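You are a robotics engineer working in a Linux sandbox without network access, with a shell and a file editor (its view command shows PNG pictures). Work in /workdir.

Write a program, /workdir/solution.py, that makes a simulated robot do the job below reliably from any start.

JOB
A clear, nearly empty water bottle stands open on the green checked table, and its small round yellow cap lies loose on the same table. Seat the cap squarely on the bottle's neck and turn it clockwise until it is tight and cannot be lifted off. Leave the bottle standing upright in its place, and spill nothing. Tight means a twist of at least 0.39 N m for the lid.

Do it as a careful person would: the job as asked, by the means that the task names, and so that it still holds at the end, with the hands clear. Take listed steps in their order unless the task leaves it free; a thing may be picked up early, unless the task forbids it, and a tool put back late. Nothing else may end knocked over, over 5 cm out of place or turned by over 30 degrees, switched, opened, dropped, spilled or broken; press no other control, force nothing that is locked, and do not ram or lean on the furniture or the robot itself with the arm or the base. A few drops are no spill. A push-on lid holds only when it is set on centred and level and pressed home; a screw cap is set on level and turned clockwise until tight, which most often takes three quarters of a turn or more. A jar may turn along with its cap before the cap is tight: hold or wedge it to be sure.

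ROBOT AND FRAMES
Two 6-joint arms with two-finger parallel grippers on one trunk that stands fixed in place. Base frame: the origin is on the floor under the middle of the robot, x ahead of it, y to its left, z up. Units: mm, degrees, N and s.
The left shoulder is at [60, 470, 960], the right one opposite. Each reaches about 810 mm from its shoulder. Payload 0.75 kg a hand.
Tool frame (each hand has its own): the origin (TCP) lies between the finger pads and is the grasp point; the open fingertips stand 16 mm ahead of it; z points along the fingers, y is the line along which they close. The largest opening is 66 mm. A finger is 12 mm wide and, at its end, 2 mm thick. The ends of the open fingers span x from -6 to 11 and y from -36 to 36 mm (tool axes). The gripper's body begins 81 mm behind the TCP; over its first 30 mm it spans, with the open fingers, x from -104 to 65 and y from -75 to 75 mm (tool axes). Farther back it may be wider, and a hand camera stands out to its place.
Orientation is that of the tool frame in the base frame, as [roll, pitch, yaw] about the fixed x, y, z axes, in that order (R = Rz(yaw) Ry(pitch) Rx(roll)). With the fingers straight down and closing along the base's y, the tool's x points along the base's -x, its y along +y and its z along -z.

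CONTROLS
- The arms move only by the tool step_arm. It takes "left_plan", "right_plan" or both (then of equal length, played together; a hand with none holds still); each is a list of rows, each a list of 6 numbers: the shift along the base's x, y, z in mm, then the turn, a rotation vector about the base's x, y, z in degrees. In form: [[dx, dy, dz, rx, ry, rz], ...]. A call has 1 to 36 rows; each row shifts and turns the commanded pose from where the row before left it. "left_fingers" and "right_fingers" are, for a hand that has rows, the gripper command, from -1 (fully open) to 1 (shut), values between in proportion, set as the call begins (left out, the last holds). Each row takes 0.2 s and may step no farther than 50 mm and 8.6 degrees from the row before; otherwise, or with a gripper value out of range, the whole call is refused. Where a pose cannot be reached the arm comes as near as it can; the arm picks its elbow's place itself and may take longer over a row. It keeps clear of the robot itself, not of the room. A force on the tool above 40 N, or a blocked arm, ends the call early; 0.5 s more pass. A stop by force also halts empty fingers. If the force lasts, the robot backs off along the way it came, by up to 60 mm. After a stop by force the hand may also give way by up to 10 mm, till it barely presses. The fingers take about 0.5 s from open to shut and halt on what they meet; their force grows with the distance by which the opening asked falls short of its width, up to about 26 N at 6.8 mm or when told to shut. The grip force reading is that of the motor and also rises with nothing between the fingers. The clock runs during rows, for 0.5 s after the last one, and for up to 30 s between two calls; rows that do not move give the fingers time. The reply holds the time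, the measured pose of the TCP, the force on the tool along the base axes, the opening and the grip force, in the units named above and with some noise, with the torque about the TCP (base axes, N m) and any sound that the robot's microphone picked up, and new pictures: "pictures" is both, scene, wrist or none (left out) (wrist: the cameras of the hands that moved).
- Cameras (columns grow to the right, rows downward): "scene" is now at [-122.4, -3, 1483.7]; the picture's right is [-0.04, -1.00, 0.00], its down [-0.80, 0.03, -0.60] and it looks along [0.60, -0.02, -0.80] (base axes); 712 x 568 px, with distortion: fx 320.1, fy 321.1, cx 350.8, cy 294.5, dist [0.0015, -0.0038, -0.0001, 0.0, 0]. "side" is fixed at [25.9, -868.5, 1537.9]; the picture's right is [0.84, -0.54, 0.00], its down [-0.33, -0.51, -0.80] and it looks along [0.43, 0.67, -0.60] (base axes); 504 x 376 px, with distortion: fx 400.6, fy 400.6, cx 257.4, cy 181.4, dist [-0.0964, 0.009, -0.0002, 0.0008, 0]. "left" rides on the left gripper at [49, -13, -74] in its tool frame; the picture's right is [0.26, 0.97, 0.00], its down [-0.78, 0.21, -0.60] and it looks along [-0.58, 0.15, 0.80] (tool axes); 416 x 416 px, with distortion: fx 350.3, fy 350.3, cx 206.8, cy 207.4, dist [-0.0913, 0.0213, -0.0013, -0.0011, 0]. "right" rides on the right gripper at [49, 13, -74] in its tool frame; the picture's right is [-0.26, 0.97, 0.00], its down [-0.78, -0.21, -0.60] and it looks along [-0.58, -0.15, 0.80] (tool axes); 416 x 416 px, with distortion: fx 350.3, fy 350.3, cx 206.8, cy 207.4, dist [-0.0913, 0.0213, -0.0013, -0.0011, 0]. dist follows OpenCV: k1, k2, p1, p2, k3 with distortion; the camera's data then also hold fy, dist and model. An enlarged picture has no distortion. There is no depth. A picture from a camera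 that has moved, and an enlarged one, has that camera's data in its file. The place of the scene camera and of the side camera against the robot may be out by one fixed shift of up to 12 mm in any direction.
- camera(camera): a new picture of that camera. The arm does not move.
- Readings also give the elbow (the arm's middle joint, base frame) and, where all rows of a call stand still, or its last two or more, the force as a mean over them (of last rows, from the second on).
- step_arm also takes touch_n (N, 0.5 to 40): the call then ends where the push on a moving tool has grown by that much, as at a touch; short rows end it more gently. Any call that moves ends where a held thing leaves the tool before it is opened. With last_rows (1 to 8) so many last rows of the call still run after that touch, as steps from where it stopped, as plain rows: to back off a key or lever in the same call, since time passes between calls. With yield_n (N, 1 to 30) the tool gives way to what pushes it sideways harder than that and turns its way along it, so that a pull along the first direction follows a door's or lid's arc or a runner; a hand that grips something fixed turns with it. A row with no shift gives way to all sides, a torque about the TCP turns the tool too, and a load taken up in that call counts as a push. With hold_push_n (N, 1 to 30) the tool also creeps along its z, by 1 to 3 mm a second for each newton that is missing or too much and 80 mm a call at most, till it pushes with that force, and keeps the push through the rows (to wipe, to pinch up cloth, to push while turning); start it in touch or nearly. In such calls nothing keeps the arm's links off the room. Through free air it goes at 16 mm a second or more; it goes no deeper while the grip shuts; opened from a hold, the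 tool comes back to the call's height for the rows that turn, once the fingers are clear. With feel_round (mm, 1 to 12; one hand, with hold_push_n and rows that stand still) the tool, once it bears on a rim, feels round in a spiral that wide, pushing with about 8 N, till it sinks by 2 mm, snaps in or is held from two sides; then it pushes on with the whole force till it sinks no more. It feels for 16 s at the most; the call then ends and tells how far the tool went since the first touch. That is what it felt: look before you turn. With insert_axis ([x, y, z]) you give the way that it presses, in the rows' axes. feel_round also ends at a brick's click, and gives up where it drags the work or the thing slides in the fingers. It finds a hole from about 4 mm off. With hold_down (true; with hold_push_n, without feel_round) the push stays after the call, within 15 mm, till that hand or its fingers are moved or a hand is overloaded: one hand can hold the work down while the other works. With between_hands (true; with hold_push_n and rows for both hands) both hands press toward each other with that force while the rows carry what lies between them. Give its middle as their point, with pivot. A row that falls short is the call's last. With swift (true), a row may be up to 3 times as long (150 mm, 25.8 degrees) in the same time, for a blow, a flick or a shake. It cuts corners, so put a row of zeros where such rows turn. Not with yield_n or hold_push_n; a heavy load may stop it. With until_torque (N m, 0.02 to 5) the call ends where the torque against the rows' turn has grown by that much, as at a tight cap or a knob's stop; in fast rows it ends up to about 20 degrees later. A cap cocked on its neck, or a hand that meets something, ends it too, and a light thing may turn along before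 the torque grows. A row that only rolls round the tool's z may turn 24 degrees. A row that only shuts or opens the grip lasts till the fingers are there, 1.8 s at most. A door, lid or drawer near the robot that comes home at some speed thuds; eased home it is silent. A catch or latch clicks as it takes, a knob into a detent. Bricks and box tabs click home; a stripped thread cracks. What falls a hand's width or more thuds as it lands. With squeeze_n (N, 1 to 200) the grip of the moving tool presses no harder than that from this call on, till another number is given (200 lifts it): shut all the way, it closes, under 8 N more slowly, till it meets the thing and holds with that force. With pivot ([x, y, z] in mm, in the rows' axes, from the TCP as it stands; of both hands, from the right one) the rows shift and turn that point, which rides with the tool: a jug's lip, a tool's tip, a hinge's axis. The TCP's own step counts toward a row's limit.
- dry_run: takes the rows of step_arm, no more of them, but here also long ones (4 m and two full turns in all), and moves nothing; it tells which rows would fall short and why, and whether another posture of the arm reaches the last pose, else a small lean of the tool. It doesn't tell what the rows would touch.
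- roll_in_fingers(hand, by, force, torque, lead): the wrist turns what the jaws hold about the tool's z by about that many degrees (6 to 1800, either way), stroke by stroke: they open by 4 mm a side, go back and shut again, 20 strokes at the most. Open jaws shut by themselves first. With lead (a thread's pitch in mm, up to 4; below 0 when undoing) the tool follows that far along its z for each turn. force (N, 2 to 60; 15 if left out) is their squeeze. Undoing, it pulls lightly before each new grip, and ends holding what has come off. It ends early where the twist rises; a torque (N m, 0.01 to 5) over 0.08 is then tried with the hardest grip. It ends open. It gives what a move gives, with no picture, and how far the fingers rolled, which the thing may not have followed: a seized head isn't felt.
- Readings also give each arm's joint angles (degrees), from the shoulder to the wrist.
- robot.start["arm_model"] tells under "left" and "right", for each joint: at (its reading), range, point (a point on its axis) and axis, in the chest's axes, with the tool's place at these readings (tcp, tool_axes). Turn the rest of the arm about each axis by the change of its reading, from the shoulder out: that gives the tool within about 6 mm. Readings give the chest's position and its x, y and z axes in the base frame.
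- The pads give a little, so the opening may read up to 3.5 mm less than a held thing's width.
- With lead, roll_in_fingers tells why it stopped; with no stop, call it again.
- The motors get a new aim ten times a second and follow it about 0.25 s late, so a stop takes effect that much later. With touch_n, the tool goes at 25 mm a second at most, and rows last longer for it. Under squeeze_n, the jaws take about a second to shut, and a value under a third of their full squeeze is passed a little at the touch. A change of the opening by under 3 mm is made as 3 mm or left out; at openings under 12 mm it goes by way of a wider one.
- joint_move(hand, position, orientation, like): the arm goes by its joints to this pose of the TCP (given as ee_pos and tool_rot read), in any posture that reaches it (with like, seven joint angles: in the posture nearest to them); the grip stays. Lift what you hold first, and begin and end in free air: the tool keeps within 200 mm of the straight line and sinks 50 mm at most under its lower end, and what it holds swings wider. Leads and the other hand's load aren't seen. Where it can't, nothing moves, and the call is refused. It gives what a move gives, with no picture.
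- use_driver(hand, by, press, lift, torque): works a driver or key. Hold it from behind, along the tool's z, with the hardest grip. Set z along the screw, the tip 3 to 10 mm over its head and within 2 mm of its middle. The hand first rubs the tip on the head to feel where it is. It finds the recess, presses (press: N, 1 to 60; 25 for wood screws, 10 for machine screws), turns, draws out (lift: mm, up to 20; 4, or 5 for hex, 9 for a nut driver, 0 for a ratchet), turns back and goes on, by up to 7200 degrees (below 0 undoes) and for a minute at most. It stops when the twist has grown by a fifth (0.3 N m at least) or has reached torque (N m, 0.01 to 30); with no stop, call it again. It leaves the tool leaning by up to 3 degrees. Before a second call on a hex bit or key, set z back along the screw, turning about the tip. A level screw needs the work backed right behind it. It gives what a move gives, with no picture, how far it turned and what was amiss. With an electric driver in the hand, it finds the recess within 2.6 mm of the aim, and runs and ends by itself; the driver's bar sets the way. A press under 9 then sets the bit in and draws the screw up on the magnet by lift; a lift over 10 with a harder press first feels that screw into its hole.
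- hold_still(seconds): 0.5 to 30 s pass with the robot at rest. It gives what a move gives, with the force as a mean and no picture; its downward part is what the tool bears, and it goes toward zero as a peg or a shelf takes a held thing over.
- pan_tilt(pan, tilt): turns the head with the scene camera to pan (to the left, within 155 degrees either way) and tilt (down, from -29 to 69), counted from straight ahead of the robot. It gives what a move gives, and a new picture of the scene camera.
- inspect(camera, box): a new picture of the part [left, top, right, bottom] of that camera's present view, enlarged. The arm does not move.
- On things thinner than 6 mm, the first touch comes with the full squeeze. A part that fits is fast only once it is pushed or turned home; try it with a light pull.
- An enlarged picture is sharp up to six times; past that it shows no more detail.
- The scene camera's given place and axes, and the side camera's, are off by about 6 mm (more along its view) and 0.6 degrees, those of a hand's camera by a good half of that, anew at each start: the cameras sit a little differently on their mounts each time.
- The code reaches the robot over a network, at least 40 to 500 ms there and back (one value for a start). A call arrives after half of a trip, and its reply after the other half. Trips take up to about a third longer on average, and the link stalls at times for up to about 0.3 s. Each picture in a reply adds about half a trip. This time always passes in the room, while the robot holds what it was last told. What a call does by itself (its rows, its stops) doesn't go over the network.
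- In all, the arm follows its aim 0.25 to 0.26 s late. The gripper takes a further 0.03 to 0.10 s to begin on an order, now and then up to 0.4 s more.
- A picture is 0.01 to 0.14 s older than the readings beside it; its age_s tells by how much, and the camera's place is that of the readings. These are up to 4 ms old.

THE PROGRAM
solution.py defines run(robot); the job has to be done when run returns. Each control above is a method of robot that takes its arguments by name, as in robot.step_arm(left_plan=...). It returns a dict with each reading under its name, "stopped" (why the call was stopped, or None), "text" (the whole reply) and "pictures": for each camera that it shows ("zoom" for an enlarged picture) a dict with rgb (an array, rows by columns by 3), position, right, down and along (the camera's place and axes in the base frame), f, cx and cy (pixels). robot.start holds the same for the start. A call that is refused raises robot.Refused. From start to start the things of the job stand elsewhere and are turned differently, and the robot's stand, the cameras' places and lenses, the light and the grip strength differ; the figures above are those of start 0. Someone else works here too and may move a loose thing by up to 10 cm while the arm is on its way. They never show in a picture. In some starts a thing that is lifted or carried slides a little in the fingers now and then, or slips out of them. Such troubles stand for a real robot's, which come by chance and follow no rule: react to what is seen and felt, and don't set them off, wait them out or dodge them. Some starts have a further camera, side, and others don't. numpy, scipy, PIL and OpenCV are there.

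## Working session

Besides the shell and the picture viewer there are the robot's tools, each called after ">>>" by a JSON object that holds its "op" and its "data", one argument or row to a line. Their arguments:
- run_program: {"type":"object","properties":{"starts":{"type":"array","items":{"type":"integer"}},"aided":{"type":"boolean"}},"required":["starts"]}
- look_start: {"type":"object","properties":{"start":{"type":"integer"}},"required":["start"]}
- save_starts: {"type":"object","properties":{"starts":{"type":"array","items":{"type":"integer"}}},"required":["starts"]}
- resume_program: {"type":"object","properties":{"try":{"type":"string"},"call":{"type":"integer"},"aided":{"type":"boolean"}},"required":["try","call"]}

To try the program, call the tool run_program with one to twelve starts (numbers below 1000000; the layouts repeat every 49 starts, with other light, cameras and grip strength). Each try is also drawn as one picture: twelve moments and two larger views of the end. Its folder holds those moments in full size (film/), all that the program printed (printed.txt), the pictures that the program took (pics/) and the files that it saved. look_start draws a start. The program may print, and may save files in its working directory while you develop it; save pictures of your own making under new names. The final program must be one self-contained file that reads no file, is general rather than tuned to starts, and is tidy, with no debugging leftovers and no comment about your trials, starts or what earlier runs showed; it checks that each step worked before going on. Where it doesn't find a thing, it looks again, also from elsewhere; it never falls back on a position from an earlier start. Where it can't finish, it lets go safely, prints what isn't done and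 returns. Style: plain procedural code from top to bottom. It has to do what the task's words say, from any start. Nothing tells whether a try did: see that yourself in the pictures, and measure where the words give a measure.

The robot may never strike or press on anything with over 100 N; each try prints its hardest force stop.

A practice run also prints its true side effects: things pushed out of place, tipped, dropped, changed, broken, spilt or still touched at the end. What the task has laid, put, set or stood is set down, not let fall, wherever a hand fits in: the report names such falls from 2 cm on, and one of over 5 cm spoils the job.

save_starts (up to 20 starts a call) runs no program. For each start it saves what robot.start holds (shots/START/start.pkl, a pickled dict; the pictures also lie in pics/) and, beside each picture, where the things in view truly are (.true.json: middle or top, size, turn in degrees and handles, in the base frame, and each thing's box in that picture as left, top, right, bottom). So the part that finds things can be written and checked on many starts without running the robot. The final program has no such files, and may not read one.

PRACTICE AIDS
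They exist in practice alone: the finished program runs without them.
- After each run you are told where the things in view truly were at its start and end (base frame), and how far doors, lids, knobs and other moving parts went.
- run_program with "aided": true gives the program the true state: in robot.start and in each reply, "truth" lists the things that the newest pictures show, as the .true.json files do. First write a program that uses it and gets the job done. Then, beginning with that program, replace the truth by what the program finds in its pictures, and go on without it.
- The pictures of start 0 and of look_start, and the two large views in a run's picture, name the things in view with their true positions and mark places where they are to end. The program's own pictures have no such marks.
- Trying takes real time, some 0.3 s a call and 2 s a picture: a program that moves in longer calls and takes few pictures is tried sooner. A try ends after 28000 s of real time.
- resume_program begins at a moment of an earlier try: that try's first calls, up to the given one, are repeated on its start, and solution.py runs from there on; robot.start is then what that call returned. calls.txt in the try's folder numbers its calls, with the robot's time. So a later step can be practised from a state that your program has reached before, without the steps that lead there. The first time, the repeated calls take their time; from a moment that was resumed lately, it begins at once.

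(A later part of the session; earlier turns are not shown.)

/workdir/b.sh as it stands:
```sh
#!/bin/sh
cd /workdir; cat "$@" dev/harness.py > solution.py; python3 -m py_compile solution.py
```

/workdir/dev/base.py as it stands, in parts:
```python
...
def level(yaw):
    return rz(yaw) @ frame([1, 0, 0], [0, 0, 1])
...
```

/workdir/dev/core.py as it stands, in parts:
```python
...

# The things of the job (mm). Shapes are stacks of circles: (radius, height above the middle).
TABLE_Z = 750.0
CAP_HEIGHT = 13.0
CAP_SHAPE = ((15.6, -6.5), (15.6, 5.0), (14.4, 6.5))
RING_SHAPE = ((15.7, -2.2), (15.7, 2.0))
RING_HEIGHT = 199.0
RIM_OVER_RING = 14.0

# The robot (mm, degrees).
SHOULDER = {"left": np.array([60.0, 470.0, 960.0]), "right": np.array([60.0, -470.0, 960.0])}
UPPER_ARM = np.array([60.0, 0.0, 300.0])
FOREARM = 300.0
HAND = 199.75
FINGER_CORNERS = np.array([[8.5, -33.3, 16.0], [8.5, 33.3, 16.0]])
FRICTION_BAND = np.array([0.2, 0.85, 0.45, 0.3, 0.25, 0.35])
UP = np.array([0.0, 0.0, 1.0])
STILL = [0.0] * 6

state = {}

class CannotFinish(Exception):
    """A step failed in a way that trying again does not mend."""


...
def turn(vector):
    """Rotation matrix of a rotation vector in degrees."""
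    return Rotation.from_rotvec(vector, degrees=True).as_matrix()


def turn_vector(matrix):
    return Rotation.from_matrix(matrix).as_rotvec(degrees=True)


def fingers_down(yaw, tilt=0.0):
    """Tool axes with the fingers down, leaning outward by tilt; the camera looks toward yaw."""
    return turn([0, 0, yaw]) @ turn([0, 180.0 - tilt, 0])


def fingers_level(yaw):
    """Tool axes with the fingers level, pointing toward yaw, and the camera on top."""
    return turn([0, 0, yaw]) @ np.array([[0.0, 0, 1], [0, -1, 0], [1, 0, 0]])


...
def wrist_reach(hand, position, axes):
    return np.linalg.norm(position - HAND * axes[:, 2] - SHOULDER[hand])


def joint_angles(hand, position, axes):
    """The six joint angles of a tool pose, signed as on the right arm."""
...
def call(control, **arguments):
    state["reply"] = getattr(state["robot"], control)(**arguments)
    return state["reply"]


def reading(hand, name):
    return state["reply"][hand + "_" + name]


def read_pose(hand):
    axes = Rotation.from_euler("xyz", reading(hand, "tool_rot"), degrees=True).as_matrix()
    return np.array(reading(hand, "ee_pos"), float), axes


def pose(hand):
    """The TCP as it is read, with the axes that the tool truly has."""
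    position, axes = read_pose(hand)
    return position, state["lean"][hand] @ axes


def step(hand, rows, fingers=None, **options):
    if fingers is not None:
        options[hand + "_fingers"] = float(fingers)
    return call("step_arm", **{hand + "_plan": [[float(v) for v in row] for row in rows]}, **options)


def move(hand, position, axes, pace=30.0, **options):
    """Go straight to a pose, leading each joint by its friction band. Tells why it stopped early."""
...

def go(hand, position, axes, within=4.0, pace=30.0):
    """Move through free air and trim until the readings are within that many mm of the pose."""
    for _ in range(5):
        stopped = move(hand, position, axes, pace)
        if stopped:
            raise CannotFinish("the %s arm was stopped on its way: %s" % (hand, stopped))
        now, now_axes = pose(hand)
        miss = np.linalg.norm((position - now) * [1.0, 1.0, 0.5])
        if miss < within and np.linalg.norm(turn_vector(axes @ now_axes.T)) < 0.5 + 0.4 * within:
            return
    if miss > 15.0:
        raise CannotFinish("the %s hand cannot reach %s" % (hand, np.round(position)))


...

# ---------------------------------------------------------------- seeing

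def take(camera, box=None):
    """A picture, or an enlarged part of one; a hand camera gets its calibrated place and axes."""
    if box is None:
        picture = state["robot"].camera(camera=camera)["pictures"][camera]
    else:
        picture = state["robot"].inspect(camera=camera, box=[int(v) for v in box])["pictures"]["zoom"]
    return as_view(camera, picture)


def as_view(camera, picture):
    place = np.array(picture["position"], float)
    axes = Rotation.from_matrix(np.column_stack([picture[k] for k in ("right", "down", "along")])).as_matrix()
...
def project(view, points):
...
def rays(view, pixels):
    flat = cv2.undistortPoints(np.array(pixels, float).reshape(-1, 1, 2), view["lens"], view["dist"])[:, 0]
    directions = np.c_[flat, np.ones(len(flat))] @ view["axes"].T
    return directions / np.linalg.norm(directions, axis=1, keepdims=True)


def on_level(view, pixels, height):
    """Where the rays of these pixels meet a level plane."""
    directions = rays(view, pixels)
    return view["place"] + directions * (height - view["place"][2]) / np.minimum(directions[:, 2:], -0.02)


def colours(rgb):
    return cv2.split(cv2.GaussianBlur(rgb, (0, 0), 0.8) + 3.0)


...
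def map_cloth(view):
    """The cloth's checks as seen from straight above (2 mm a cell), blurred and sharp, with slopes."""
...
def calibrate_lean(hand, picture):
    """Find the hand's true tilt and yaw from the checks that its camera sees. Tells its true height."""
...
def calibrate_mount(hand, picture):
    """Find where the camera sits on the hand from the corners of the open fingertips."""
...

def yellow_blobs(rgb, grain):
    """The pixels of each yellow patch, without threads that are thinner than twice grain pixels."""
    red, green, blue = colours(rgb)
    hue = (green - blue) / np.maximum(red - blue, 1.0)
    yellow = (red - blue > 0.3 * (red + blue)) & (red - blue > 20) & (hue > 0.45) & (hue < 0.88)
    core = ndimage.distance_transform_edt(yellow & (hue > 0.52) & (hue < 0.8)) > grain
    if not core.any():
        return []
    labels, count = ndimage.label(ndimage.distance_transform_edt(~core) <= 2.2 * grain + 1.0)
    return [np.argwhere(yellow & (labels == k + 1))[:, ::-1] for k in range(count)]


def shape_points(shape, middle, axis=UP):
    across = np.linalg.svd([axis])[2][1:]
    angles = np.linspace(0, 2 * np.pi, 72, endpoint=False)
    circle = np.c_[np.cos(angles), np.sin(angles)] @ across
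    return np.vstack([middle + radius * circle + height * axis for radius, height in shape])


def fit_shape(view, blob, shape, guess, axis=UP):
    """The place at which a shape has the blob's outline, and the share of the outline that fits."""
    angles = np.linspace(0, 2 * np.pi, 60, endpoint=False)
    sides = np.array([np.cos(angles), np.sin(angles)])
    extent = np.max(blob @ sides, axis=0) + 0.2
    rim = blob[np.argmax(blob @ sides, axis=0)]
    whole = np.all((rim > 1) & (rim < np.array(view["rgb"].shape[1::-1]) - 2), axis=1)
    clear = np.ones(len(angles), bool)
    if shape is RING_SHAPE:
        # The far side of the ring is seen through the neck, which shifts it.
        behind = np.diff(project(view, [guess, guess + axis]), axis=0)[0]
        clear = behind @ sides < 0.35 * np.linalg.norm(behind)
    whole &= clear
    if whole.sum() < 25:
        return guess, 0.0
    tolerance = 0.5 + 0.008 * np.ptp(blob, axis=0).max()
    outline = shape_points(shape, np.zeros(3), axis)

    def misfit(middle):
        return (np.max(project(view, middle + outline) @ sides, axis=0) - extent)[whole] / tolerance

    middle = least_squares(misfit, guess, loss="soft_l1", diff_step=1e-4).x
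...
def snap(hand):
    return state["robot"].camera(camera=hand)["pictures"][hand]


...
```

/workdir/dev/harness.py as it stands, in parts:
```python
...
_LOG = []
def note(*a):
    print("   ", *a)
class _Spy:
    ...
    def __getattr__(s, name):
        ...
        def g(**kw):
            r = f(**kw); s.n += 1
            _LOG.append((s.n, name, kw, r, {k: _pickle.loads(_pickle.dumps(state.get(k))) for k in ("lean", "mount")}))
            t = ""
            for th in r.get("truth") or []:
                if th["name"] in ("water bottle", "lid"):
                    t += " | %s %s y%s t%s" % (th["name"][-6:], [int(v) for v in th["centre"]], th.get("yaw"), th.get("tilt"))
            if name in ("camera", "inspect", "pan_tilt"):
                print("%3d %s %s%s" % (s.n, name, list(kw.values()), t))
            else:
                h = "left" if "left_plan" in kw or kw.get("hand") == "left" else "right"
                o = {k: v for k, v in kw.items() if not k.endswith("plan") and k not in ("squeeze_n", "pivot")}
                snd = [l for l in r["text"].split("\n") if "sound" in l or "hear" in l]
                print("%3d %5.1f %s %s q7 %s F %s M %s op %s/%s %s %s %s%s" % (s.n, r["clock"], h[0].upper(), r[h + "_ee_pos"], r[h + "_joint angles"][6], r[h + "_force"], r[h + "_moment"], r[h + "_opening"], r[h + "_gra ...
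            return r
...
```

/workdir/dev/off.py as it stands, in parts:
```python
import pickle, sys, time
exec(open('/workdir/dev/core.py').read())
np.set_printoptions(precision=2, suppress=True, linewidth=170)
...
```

```bash
cd /workdir && cp dev/core.py dev/core_old.py && python3 - <<'E'
s=open('dev/core.py').read()
head=s[:s.index('def yellow_blobs')]
head=head.replace('''# The things of the job (mm). Shapes are stacks of circles: (radius, height above the middle).
TABLE_Z = 750.0
CAP_HEIGHT = 13.0
CAP_SHAPE = ((15.6, -6.5), (15.6, 5.0), (14.4, 6.5))
RING_SHAPE = ((15.7, -2.2), (15.7, 2.0))
RING_HEIGHT = 199.0
RIM_OVER_RING = 14.0
''','''# The things of the job (mm). Shapes are stacks of circles: (radius, height above the middle).
# The bottle is clear, so it is found by the yellow ring on its neck.
TABLE_Z = 750.0
CAP_Z = TABLE_Z + 6.5
RING_Z = TABLE_Z + 199.0
CAP = ((15.6, -6.5), (15.6, 5.0), (14.4, 6.5))
RING = ((15.7, -2.2), (15.7, 2.0))
CAPPED = ((15.7, -2.2), (15.6, 16.2), (14.4, 17.7))
CAP_ON_RIM = 20.5
CAP_ON_THREAD = 14.0
TIGHT = 0.39

# Where the ring and the cap lie in the hands (tool axes), and places on the table (x, y).
NECK_GRIP = np.array([18.5, 0.0, 4.0])
CAP_GRIP = np.array([1.5, 0.0, 12.0])
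WORK_SPOT = np.array([425.0, 140.0])
CAP_SPOT = np.array([420.0, 370.0])
''')
head=head.replace('''class CannotFinish(Exception):
    """A step failed in a way that trying again does not mend."""
''','''class Setback(Exception):
    """A step did not work, but it can be tried again."""


class CannotFinish(Exception):
    """A step failed in a way that trying again does not mend."""
''')
head=head.replace('''def fingers_level(yaw):
    """Tool axes with the fingers level, pointing toward yaw, and the camera on top."""
    return turn([0, 0, yaw]) @ np.array([[0.0, 0, 1], [0, -1, 0], [1, 0, 0]])''','''def fingers_level(yaw, rise=0.0):
    """Tool axes with the fingers pointing toward yaw and upward by rise, and the camera on top."""
    return turn([0, 0, yaw]) @ turn([0, -rise, 0]) @ np.array([[0.0, 0, 1], [0, -1, 0], [1, 0, 0]])''')
old=head[head.index('def go(hand'):head.index('# ---------------------------------------------------------------- seeing')]
head=head.replace(old,'''def go(hand, position, axes, within=12.0, pace=30.0):
    """Move through free air and trim until the readings are within that many mm of the pose."""
    for _ in range(5):
        stopped = move(hand, position, axes, pace)
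        if stopped:
            raise Setback("the %s arm was %s" % (hand, stopped))
        now, now_axes = pose(hand)
        miss = np.linalg.norm((position - now) * [1.0, 1.0, 0.7])
        if miss < within and np.linalg.norm(turn_vector(axes @ now_axes.T)) < 0.6 + 0.4 * within:
            return
    if miss > 15.0:
        raise Setback("the %s hand does not reach %s" % (hand, np.round(position)))


def set_fingers(hand, opening):
    step(hand, [STILL] * 5, fingers=1.0 - opening / 33.0)
    return reading(hand, "opening")


''')
head=head.replace('''def take(camera, box=None):
    """A picture, or an enlarged part of one; a hand camera gets its calibrated place and axes."""
    if box is None:
        picture = state["robot"].camera(camera=camera)["pictures"][camera]
    else:
        picture = state["robot"].inspect(camera=camera, box=[int(v) for v in box])["pictures"]["zoom"]
    return as_view(camera, picture)


def as_view(camera, picture):
''','''def snap(camera):
    return state["robot"].camera(camera=camera)["pictures"][camera]


def enlarge(camera, view, points, least):
    """A new, enlarged view of the part of a camera's view that holds these points."""
    pixels = project(view, points)
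    size = np.array(view["rgb"].shape[1::-1])
    half = np.minimum(max(np.ptp(pixels, axis=0).max(), least) * size / size[1], size) / 2.0
    middle = np.clip((pixels.min(axis=0) + pixels.max(axis=0)) / 2.0, half, size - half)
    box = [int(v) for v in np.r_[middle - half, middle + half]]
    return as_view(camera, state["robot"].inspect(camera=camera, box=box)["pictures"]["zoom"])


def as_view(camera, picture):
    """A picture with its colours balanced and, for a hand camera, its calibrated place and axes."""
''')
tail='''def yellow_blobs(rgb, grain):
    """The pixels of each yellow patch, without threads that are thinner than twice grain pixels."""
    red, green, blue = colours(rgb)
    hue = (green - blue) / np.maximum(red - blue, 1.0)
    yellow = (red - blue > 0.3 * (red + blue)) & (red - blue > 20) & (hue > 0.45) & (hue < 0.88)
    core = ndimage.distance_transform_edt(yellow & (hue > 0.52) & (hue < 0.8)) > grain
    if not core.any():
        return []
    labels, count = ndimage.label(ndimage.distance_transform_edt(~core) <= 2.6 * grain + 1.0)
    return [np.argwhere(yellow & (labels == k + 1))[:, ::-1] for k in range(count)]


def pixels_per_mm(view, point):
    return view["lens"][0, 0] / np.linalg.norm(point - view["place"])


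def large_blobs(view, point):
    scale = pixels_per_mm(view, point)
    return [blob for blob in yellow_blobs(view["rgb"], 0.6 * scale) if len(blob) > 25 * scale ** 2]


def shape_points(shape, radius_scale=1.0):
    angles = np.linspace(0, 2 * np.pi, 72, endpoint=False)
    circle = np.c_[np.cos(angles), np.sin(angles), 0 * angles]
    return radius_scale * np.vstack([radius * circle + height * UP for radius, height in shape])


def outline(view, blob, point, part):
    """How far a blob reaches in each direction of the picture. Part 1 is the top, -1 the foot, 0 all."""
    angles = np.linspace(0, 2 * np.pi, 72, endpoint=False)
    sides = np.array([np.cos(angles), np.sin(angles)])
    upward = np.diff(project(view, [point, point + UP]), axis=0)[0]
    sides = sides[:, part * upward @ sides > -0.2 * np.linalg.norm(upward)]
    reach = blob @ sides
    rim = blob[reach.argmax(axis=0)]
    whole = np.all((rim > 1) & (rim < np.array(view["rgb"].shape[1::-1]) - 2), axis=1)
    return {"view": view, "sides": sides[:, whole], "reach": reach.max(axis=0)[whole] + 0.2,
            "tolerance": 0.5 + 0.25 * pixels_per_mm(view, point), "count": len(whole)}


def misfit(edge, points):
    return (np.max(project(edge["view"], points) @ edge["sides"], axis=0) - edge["reach"]) / edge["tolerance"]


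def robust_fit(errors, start):
    rough = least_squares(errors, start, loss="soft_l1").x
    return least_squares(errors, rough, loss="cauchy")


def sighting(view, shape, guess, within, part=0):
    """The place of a yellow thing of this shape, within that many mm of the guess, or None."""
    points, found = shape_points(shape), []
    for blob in large_blobs(view, guess):
        filled = len(blob) / max(cv2.contourArea(cv2.convexHull(blob.astype(np.int32))), 1.0)
        start = view["place"] + np.linalg.norm(guess - view["place"]) * rays(view, [blob.mean(axis=0)])[0]
        # The far side of the ring is seen through the neck, which shifts it.
        edge = outline(view, blob, start, -1 if shape is RING else part)
        if (filled < 0.78) != (shape is RING) or np.linalg.norm(start - guess) > within + 15 or len(edge["reach"]) < 25:
            continue
        fit = robust_fit(lambda shift: misfit(edge, start + shift + points), np.zeros(3))
        middle, share = start + fit.x, np.sum(abs(fit.fun) < 1.5) / edge["count"]
        note("fit", {CAP: "cap", RING: "ring", CAPPED: "capped"}[shape], len(blob), round(filled, 2), middle, round(share, 2))
        if share > 0.6 and np.linalg.norm(middle - guess) < within and abs(middle[2] - guess[2]) < 45:
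            found.append(middle)
    return min(found, key=lambda middle: np.linalg.norm(middle - guess), default=None)


def look(hand, shape, guess, within, part=0):
    """Calibrate a hand camera anew, then find a thing with it and measure it in an enlarged picture."""
    picture = snap(hand)
    if reading(hand, "opening") > 64.0:
        calibrate_mount(hand, picture)
    calibrate_lean(hand, picture)
    view = as_view(hand, picture)
    rough = sighting(view, shape, guess, within, part)
    if rough is None:
        return None
    fine = sighting(enlarge(hand, view, rough + shape_points(shape, 1.4), 70), shape, rough, 25.0, part)
    return rough if fine is None else fine


def search(camera, shape, height):
    """Look over the table for a thing whose middle is at this height. Gives its rough place or None."""
    whole = view = as_view(camera, snap(camera))
    if camera == "scene":
        view = enlarge(camera, whole, [[x, y, TABLE_Z] for x in (230, 900) for y in (-330, 330)], 100)
        if "cloth" not in state:
            state["cloth"] = map_cloth(view)
    guesses = [on_level(view, [blob.mean(axis=0)], height)[0] for blob in yellow_blobs(view["rgb"], 1.0)]
    for guess in sorted(guesses, key=lambda place: np.hypot(place[0] - 450, place[1])):
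        if np.hypot(guess[0] - 450, guess[1]) < 430:
            close = enlarge(camera, whole, [guess], 95)
            middle = sighting(close, shape, guess, 70.0)
            if middle is not None:
                return on_level(close, project(close, middle), height)[0]
    return None


def cap_over_neck(ring, guess):
    """The held cap's offset from the ring and its tilt in the fingers, from the right hand and the head."""
    edges = []
    for camera, part in (("right", -1), ("scene", 0)):
        view = enlarge(camera, as_view(camera, snap(camera)), ring + guess / 2 + shape_points(RING, 1.8), 95)
        middle = sighting(view, RING, ring, 60.0)
        if middle is None:
            raise Setback("the %s camera does not show the neck" % camera)
        expected, scale = project(view, middle + guess)[0], pixels_per_mm(view, middle)
        over = np.diff(project(view, [middle, middle + 12 * UP]), axis=0)[0]
        pieces = [blob for blob in large_blobs(view, middle) if np.linalg.norm(blob.mean(axis=0) - expected) < 25 * scale
                  and (blob.mean(axis=0) - project(view, middle)[0]) @ over > 1.1 * over @ over]
        if not pieces:
            raise Setback("the %s camera does not show the cap over the neck" % camera)
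        edges.append((middle, outline(view, np.vstack(pieces), middle + guess, part)))
    hinge, points = pose("left")[1][:, 1], shape_points(CAP)

    def errors(values):
        placed = values[:3] + points @ turn(values[3] * hinge).T
        return np.concatenate([misfit(edge, middle + placed) for middle, edge in edges] + [[values[3] / 10.0]])

    fit = robust_fit(errors, np.r_[guess, 0.0])
    note("cap over neck", np.round(fit.x, 2).tolist(), "share", round(np.mean(abs(fit.fun) < 1.5), 2), len(fit.fun))
    if np.mean(abs(fit.fun) < 1.5) < 0.5:
        raise Setback("the cap's place over the neck is not clear")
    return fit.x[:3], fit.x[3] * hinge
'''
open('dev/core.py','w').write(head+tail)
E
cat > dev/job.py <<'E'


# ---------------------------------------------------------------- steps for either hand

def park(hand):
    if hand == "left":
        go(hand, np.array([330.0, 420.0, 1100.0]), fingers_down(0))
    else:
        go(hand, np.array([420.0, -400.0, 1100.0]), fingers_level(75))


def withdraw(hand):
    """Draw the hand straight back from whatever it is near, and park it."""
    position, axes = pose(hand)
    if position[2] < 1020.0:
        position = position - 90.0 * axes[:, 2]
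        go(hand, position, axes, pace=15.0)
        if hand == "right":
            go(hand, np.r_[position[:2], 1080.0], axes)
    park(hand)


def locate(shape, height):
    """Look for a thing with the head, then with the free left hand from above. Gives its place or None."""
    for pan, tilt in ((0, 48), (10, 42), (-10, 54)):
        call("pan_tilt", pan=pan, tilt=tilt)
        place = search("scene", shape, height)
        if place is not None:
            return place
    if state["cap"] == "loose":
        for x, y, yaw in ((300, 300, -50), (480, 330, -90), (260, 140, -20)):
            go("left", np.array([x, y, 1100.0]), fingers_down(yaw))
            calibrate_lean("left", snap("left"))
            place = search("left", shape, height)
            if place is not None:
                break
        park("left")
    return place


def grip(hand, shape, place, axes, standoffs, part=0):
    """Close in on the cap or the neck, measuring it anew at each stop, and shut the fingers on it."""
    in_hand = CAP_GRIP if hand == "left" else NECK_GRIP
    for stop in range(len(standoffs) + 5):
        back = standoffs[stop] if stop < len(standoffs) else 0.0
        go(hand, place - axes @ in_hand - back * axes[:, 2], axes, 4.0 if back else 1.3, 15.0)
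        place = look(hand, shape, place, 20.0, part)
        if place is None:
            raise Setback("the thing before the %s hand is not where it was" % hand)
        position, now_axes = pose(hand)
        miss = abs((place - position) @ now_axes - in_hand).max()
        note("in hand", (place - position) @ now_axes)
        if miss < 1.8:
            break
    if miss > 4.0:
        raise Setback("the %s hand does not settle round the thing" % hand)
    set_fingers(hand, 40.0)
    if not 24.0 < set_fingers(hand, 0.0) < 38.0:
        raise Setback("the %s hand has missed its grip" % hand)
    return place


def set_down(hand):
    """Lower the hand until the table stops what it holds, take the push off again, and let go."""
    position, axes = pose(hand)
    go(hand, position - 5.0 * UP, axes)
    heights = [pose(hand)[0][2]]
    while len(heights) < 3 or heights[-3] - heights[-1] > 4.0:
        if step(hand, [[0, 0, -2.0, 0, 0, 0]] * 3 + [STILL])["stopped"] or len(heights) > 14:
            raise Setback("the %s hand does not find the table" % hand)
        heights.append(pose(hand)[0][2])
    push = 6.0 * (len(heights) - 1) - (heights[0] - heights[-1])
    step(hand, [[0, 0, push / 2, 0, 0, 0]] * 2)
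    set_fingers(hand, 66.0)


# ---------------------------------------------------------------- the bottle

def bottle_yaw(ring):
    """The direction from which the right arm takes the bottle most easily."""
    def strain(yaw):
        axes = fingers_level(yaw)
        total = 0.2 * abs(yaw - 75)
        for position in (ring - 15.0 * UP, ring - 150.0 * axes[:, 2]):
            joints = joint_angles("right", position, axes)
            total += max(abs(wrist_reach("right", position, axes) - 440.0) - 140.0, 0.0)
            total += 5.0 * max(abs(joints[3] - 100.0) - 60.0, 0.0) + 5.0 * max(joints[4] - 110.0, 0.0)
        return total

    return min(range(40, 125, 5), key=strain)


def bottle_shape():
    return CAPPED if state["cap"] == "tight" else RING


def take_bottle():
    """Find the bottle wherever it stands now and grip its neck."""
    for _ in range(4):
        ring = locate(bottle_shape(), RING_Z)
        if ring is None:
            raise CannotFinish("the bottle is not to be seen standing on the table")
        try:
            axes = fingers_level(bottle_yaw(ring))
            go("right", ring - 150.0 * axes[:, 2] + 130.0 * UP, axes)
            go("right", ring - 150.0 * axes[:, 2] + 40.0 * UP, axes)
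            ring = look("right", bottle_shape(), ring, 65.0)
            if ring is None:
                raise Setback("the bottle is not where the head saw it")
            state["ring"] = grip("right", bottle_shape(), ring, axes, (80.0, 35.0))
            return
        except Setback as trouble:
            print("Taking the bottle again:", trouble)
            set_fingers("right", 66.0)
            withdraw("right")
    raise CannotFinish("the bottle could not be gripped")


def carry_bottle(spot, yaw, rise=None):
    """Stand the held bottle on a spot. With a rise, grip it there anew, the fingers pointing up by that."""
    for _ in range(3):
        try:
            position, axes = pose("right")
            go("right", position + 30.0 * UP, axes, 6.0, 10.0)
            axes = fingers_level(yaw)
            go("right", np.r_[spot, state["ring"][2] + 30.0] - axes @ NECK_GRIP, axes, 4.0, 15.0)
            calibrate_lean("right", snap("right"))
            go("right", np.r_[spot, state["ring"][2] + 25.0] - axes @ NECK_GRIP, axes, 4.0, 15.0)
            set_down("right")
            position, axes = pose("right")
            state["ring"] = look("right", bottle_shape(), position + axes @ NECK_GRIP, 25.0)
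            if state["ring"] is None:
                raise Setback("the bottle does not stand between the fingers")
            if rise is not None:
                state["ring"] = grip("right", bottle_shape(), state["ring"], fingers_level(yaw, rise), ())
            return
        except Setback as trouble:
            print("Carrying the bottle again:", trouble)
            set_fingers("right", 66.0)
            withdraw("right")
            take_bottle()
    raise CannotFinish("the bottle could not be carried")


# ---------------------------------------------------------------- the cap

def cap_axes(cap):
    """The most upright way for the left hand to reach the cap, and its tilt."""
    outward = cap - SHOULDER["left"]
    for tilt in (0, 8, 16, 24, 32, 40):
        axes = fingers_down(np.degrees(np.arctan2(outward[1], outward[0])), tilt)
        if wrist_reach("left", cap - axes @ CAP_GRIP, axes) < 588.0:
            return axes, tilt
    raise CannotFinish("the cap lies out of reach")


def lay_cap_down(axes):
    """Lay the held cap on a free spot, where the left hand can take it squarely."""
    for height, pace in ((120.0, 30.0), (30.0, 15.0)):
        go("left", np.r_[CAP_SPOT, CAP_Z + height] - axes @ CAP_GRIP, axes, 6.0, pace)
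    set_down("left")
    state["cap"] = "loose"
    withdraw("left")


def take_cap():
    """Find the cap, stand the bottle aside if it is in the way, and pick the cap up level."""
    while state["cap"] == "loose":
        cap = locate(CAP, CAP_Z)
        if cap is None or cap[1] - state["ring"][1] < 200.0:
            aside = np.array([440.0, -200.0 if cap is None else min(cap[1] - 240.0, -100.0)])
            carry_bottle(aside, bottle_yaw(np.r_[aside, RING_Z]), 0.0)
            cap = locate(CAP, CAP_Z)
        if cap is None:
            raise CannotFinish("the cap is not to be seen on the table")
        axes = cap_axes(cap)[0]
        go("left", cap - 120.0 * axes[:, 2], axes)
        cap = look("left", CAP, cap, 50.0)
        if cap is None:
            raise Setback("the cap is not where the head saw it")
        axes, tilt = cap_axes(cap)
        cap = grip("left", CAP, cap + 0.1 * tilt * UP, axes, (60.0, 25.0))
        state["cap"] = "held"
        go("left", cap - 120.0 * axes[:, 2], axes, pace=15.0)
        if tilt:
            lay_cap_down(axes)
    go("left", np.array([380.0, 300.0, 1060.0]), fingers_down(0))


def lower_anew(shift, swing):
    """Rise and come down on the same path every time, so that friction acts alike, but shifted and turned."""
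    rows = [[3, 3, 15, 0, 0, 0]] * 2 + [STILL] + [np.r_[shift / 3 + [-2, -2, -4], swing / 3]] * 3
    stopped = step("left", rows + [[0, 0, -3, 0, 0, 0]] * 6 + [STILL] * 2, pivot=cap_pivot())["stopped"]
    if stopped:
        raise Setback("the left arm was " + stopped)


def cap_pivot():
    return [float(v) for v in read_pose("left")[1] @ CAP_GRIP]


def hover_over_neck():
    """Find the neck with the left hand's camera and bring the cap close over it."""
    axes = fingers_down(0)
    for ahead in (0.0, 25.0, -25.0, 50.0, -50.0):
        go("left", state["ring"] + [ahead, 0.0, 120.0], axes, 6.0)
        ring = look("left", RING, state["ring"], 75.0)
        if ring is not None:
            break
    else:
        raise Setback("the left hand's camera does not show the neck")
    go("left", ring - axes @ [10.0, 0.0, 72.0], axes, 3.0)
    closer = look("left", RING, ring, 25.0)
    ring = ring if closer is None else closer
    go("left", ring + (CAP_ON_RIM + 14.0) * UP - axes @ CAP_GRIP, axes, 3.0, 15.0)


def seat_cap():
    """Centre and level the cap over the rim by sight, and lower it until it rests on the thread."""
    call("pan_tilt", pan=0, tilt=48)
    hover_over_neck()
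    hover = (CAP_ON_RIM + 7.0) * UP
    lower_anew(-5.0 * UP, np.zeros(3))
    tolerance = 0.5
    for _ in range(14):
        offset, tilt = cap_over_neck(state["ring"], hover)
        if abs(turn_vector(turn(-tilt) @ pose("left")[1] @ fingers_down(0).T)[1]) > 10.0:
            raise Setback("the cap sits askew in the fingers")
        if np.hypot(*offset[:2]) > tolerance or np.linalg.norm(tilt) > 2.5 or abs(offset[2] - hover[2]) > 3.5:
            lower_anew(hover - offset, -tilt * (np.linalg.norm(tilt) > 1.5))
            tolerance += 0.05
            continue
        seat = pose("left")[0][2] - offset[2] + CAP_ON_THREAD
        descent = 0.0
        for depth in (offset[2] - CAP_ON_THREAD + 2.0, 4.0):
            step("left", [[0, 0, -depth / 10, 0, 0, 0]] * 10 + [STILL] * 2)
            descent += depth
            note("above seat", round(pose("left")[0][2] - seat, 1))
            if pose("left")[0][2] < seat + 2.0:
                return
        lower_anew(descent * UP, np.zeros(3))
    raise Setback("the cap does not go onto the neck")


def twist():
    """The torque that the left wrist puts on the cap, clockwise from above."""
    return -read_pose("left")[1][:, 2] @ reading("left", "moment")


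def turn_cap(angle, pace, **options):
    """Turn the left hand clockwise about the upright through the cap. Tells how far it went."""
    before = reading("left", "joint angles")[6]
    count = int(np.ceil(abs(angle) / pace))
    row = np.r_[0, 0, 0, -angle / count * state["lean"]["left"].T @ UP]
    step("left", [row] * count + [STILL] * 2, pivot=cap_pivot(), **options)
    return before - reading("left", "joint angles")[6]


def regrip_cap():
    """Let go of the cap on the neck, turn the hand back and grip the cap squarely."""
    set_fingers("left", 66.0)
    position, axes = pose("left")
    cap = position + axes @ CAP_GRIP
    go("left", position + 10.0 * UP, axes)
    turn_cap(reading("left", "joint angles")[6] - 40.0, 8.0)
    grip("left", CAP, cap, fingers_down(0), (8.0,), part=1)


def run_cap_down():
    """Turn the cap, stroke by stroke, until the twist rises. Tells the twist of its free run."""
    turned, running = 0.0, []
    for _ in range(6):
        for _ in range(3):
            turned += turn_cap(55.0, 5.0, hold_push_n=5, until_torque=0.2)
            note("turned", round(turned), "twist", round(twist(), 2))
            if state["reply"]["stopped"]:
                break
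            running.append(twist())
        if reading("left", "opening") < 20.0:
            raise Setback("the cap has left the fingers")
        if state["reply"]["stopped"]:
            break
        state["cap"] = "started"
        regrip_cap()
    if not state["reply"]["stopped"] or turned < 150.0:
        raise CannotFinish("the cap does not run down its thread")
    state["cap"] = "started"
    return max(running)


def tighten_cap(running):
    """Hold the bottle by its wider shoulder and twist the cap in small steps, well past tight."""
    position, axes = pose("right")
    set_fingers("right", 66.0)
    go("right", position - 28.0 * UP, axes, 4.0, 8.0)
    if set_fingers("right", 0.0) < 40.0:
        raise CannotFinish("the right hand has missed the bottle's shoulder")
    most = 0.0
    for _ in range(3):
        for _ in range(12):
            turn_cap(2.5, 1.3)
            most = max(most, twist() - running)
            note("twist", round(twist() - running, 2))
            if most > 1.45 * TIGHT or (most > 1.15 * TIGHT and twist() - running < most - 0.08):
                break
        if most > 1.15 * TIGHT:
            break
        regrip_cap()
    if most < TIGHT:
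        raise CannotFinish("the cap's twist reached only %.2f N m" % most)
    turn_cap(-2.0, 1.0)
    gap = pose("left")[0][2] - pose("right")[0][2]
    step("left", [[0, 0, 3.0, 0, 0, 0]] * 7 + [STILL] * 2)
    note("pull", round(pose("left")[0][2] - pose("right")[0][2] - gap, 1))
    if pose("left")[0][2] - pose("right")[0][2] > gap + 5.0:
        raise CannotFinish("the cap lifts off")
    step("left", [[0, 0, -4.0, 0, 0, 0]] * 3 + [STILL])
    state["cap"] = "tight"
    set_fingers("left", 66.0)
    withdraw("left")
    set_fingers("right", 66.0)
    state["ring"] = grip("right", CAPPED, state["ring"], fingers_level(75), ())
    return most


def run(robot):
    state.update(robot=robot, reply=robot.start, gain={}, cap="loose",
                 lean={hand: np.eye(3) for hand in SHOULDER}, mount={hand: np.zeros(3) for hand in SHOULDER},
                 lead={hand: np.zeros(6) for hand in SHOULDER}, brightest={hand: 0.0 for hand in SHOULDER})
    park("left")
    go("right", np.array([430.0, -430.0, 1100.0]), fingers_down(-90))
    for hand in SHOULDER:
        calibrate_mount(hand, snap(hand))
    park("right")
    take_bottle()
    forward = pose("right")[1][:, 2]
    home, home_yaw = state["ring"][:2], np.degrees(np.arctan2(forward[1], forward[0]))
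    take_cap()
    carry_bottle(WORK_SPOT, 75, 8.0)
    seat_cap()
    most = tighten_cap(run_cap_down())
    carry_bottle(home, home_yaw)
    withdraw("right")
    print("The cap is tight, with %.2f N m" % most, locate(CAPPED, RING_Z), home)
E
python3 - <<'E'
s=open('/workdir/dev/harness.py').read()
s=s.replace('''            _LOG.append((s.n, name, kw, r, {k: _pickle.loads(_pickle.dumps(state.get(k))) for k in ("lean", "mount")}))''','''            _LOG.append((s.n, name, kw, r, {k: _pickle.loads(_pickle.dumps(state.get(k))) for k in ("lean", "mount", "ring", "cap", "lead")}))''')
s=s.replace('''print("%3d %s %s%s" % (s.n, name, list(kw.values()), t))''','''print("%3d %s %s" % (s.n, name, list(kw.values())))''')
open('/workdir/dev/harness.py','w').write(s)
E
./b.sh dev/core.py dev/job.py
```

```text
(no output)
```

>>> {"op": "run_program", "data": {
  "starts": [6],
  "aided": true
}}

```text
start 6: the program ran to its end; ended at 291 s after 186 calls; force stops 0; side effects: none; picture: runs/022_start6/film.png
truly, at the start (base frame, mm): water bottle middle [395.0, -116.0, 856.0], turned -16.0 degrees; lid middle [450.0, 100.0, 756.0], turned -90.0 degrees
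truly, at the end (base frame, mm): water bottle middle [395.0, -119.0, 856.0], turned -30.0 degrees; lid middle [395.0, -119.0, 960.0], turned 46.0 degrees; notebook leaf middle [654.0, -371.0, 750.0], its own corners [[562.0, -307.0, 750.0], [562.0, -437.0, 750.0], [746.0, -436.0, 752.0], [746.0, -306.0, 752.0]], 100% lying open; packing tape roll middle [627.0, 502.0, 776.0], turned -38.0 degrees
truly, parts that move: pen button slides from 0 (shut) to 5 (open) mm: -0 at the start, -0 to -0 on the way, -0 at the end; printer power button slides from 0 (shut) to 2 (open) mm: -0 at the start, -0 to -0 on the way, -0 at the end; printer test button slides from 0 (shut) to 2 (open) mm: -0 at the start, -0 to -0 on the way, -0 at the end; printer feed button slides from 0 (shut) to 2 (open) mm: -0 at the start, -0 to -0 on the way, -0 at the end; lid release button slides from 0 (shut) to 3 (open) mm: -0 at the start, -0 to -0 on the way, -0 at the end; printer lid turns from 0 (shut) to 112 (open) degrees: 0.3 at the start, 0.3 to 0.3 on the way, 0.3 at the end; dispenser roller turns from 0 (shut) to 360 (open) degrees: 0 at the start, 0 to 0 on the way, 0 at the end; dispenser roller turns from 0 (shut) to 360 (open) degrees: 0 at the start, 0 to 0 on the way, 0 at the end
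4, -118, 881] y-30.0 t1 | lid [395, -118, 985] y46.0 t1
170 267.2 R [397.2, -118.3, 953.9] q7 29.9 F [-5.8, -3.6, 4.7] M [-0.34, 0.0, -0.04] op 32.2/33.3    | bottle [396, -119, 877] y-30.0 t1 | lid [397, -119, 980] y46.0 t1
171 268.9 R [396.9, -118.2, 949.0] q7 29.2 F [-7.6, -1.9, 4.6] M [-0.36, -0.01, -0.07] op 32.2/33.1    | bottle [395, -119, 871] y-30.0 t1 | lid [397, -119, 975] y46.0 t1
172 270.5 R [397.2, -118.4, 942.1] q7 28.3 F [-7.6, -3.3, 5.7] M [-0.35, 0.03, -0.09] op 32.2/33.9    | bottle [396, -119, 865] y-30.0 t1 | lid [397, -119, 968] y46.0 t1
173 272.1 R [396.8, -118.3, 935.7] q7 27.5 F [-9.1, -3.9, 5.5] M [-0.38, 0.02, -0.06] op 32.2/33.1    | bottle [395, -119, 858] y-30.0 t1 | lid [397, -119, 962] y46.0 t1
174 273.7 R [397.0, -118.2, 934.4] q7 26.9 F [-10.0, -4.6, 9.6] M [-0.43, 0.11, -0.05] op 32.2/33.2    | bottle [396, -119, 857] y-30.0 t1 | lid [397, -119, 960] y46.0 t1
175 275.4 R [397.4, -117.9, 934.5] q7 26.5 F [-10.8, -6.2, 13.8] M [-0.46, 0.25, -0.07] op 32.2/33.1    | bottle [396, -118, 857] y-30.0 t1 | lid [397, -118, 960] y46.0 t1
176 276.6 R [397.8, -117.7, 934.5] q7 26.7 F [-0.2, -0.5, -0.6] M [0.53, -0.04, 0.1] op 32.2/32.7    | bottle [396, -118, 857] y-30.0 t1 | lid [397, -118, 960] y46.0 t1
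177 278.6 R [397.4, -117.3, 932.6] q7 26.8 F [-2.1, 0.2, -0.3] M [0.32, -0.03, 0.04] op 66.1/0.0 {'right_fingers': -1.0}   | bottle [395, -119, 856] y-30.0 t0 | lid [395, -119, 960] y46.0 t0
178 camera ['right']
    mount right [ 1.5  0.5 -2.3] [-0.2 -0.9  0.2  0.8]
    lean right [0.8 0.8 0.8 0.8 0.8] [-1.3  0.9 -1.6] [-4.  -4.  -1.9] 3163
    fit capped 15579 0.94 [ 395.4 -114.2  953.4] 0.99
179 inspect ['right', [44, 0, 275, 231]]
    fit capped 49056 0.94 [ 395.6 -114.4  953.4] 0.99
180 282.4 R [388.3, -207.5, 934.3] q7 25.0 F [12.1, 4.1, -10.6] M [-0.3, 0.06, -0.26] op 66.1/0.1    | bottle [395, -119, 856] y-30.0 t0 | lid [395, -119, 960] y46.0 t0
181 284.6 R [392.5, -206.3, 1081.7] q7 52.3 F [-0.6, 0.4, -9.0] M [0.19, -0.02, 0.07] op 66.1/0.1    | bottle [395, -119, 856] y-30.0 t0 | lid [395, -119, 960] y46.0 t0
182 287.3 R [421.5, -402.1, 1105.6] q7 58.0 F [-9.5, 5.9, 0.0] M [-0.08, 0.06, -0.33] op 66.1/0.1    | bottle [395, -119, 856] y-30.0 t0 | lid [395, -119, 960] y46.0 t0
183 pan_tilt [0, 48]
184 camera ['scene']
185 inspect ['scene', [181, 173, 520, 444]]
186 inspect ['scene', [343, 237, 462, 332]]
    fit capped 6538 1.01 [ 396.  -121.5  948. ] 1.0
The cap is tight, with 0.58 N m [ 395.  -121.3  949. ] [ 395.5 -113.6]
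```

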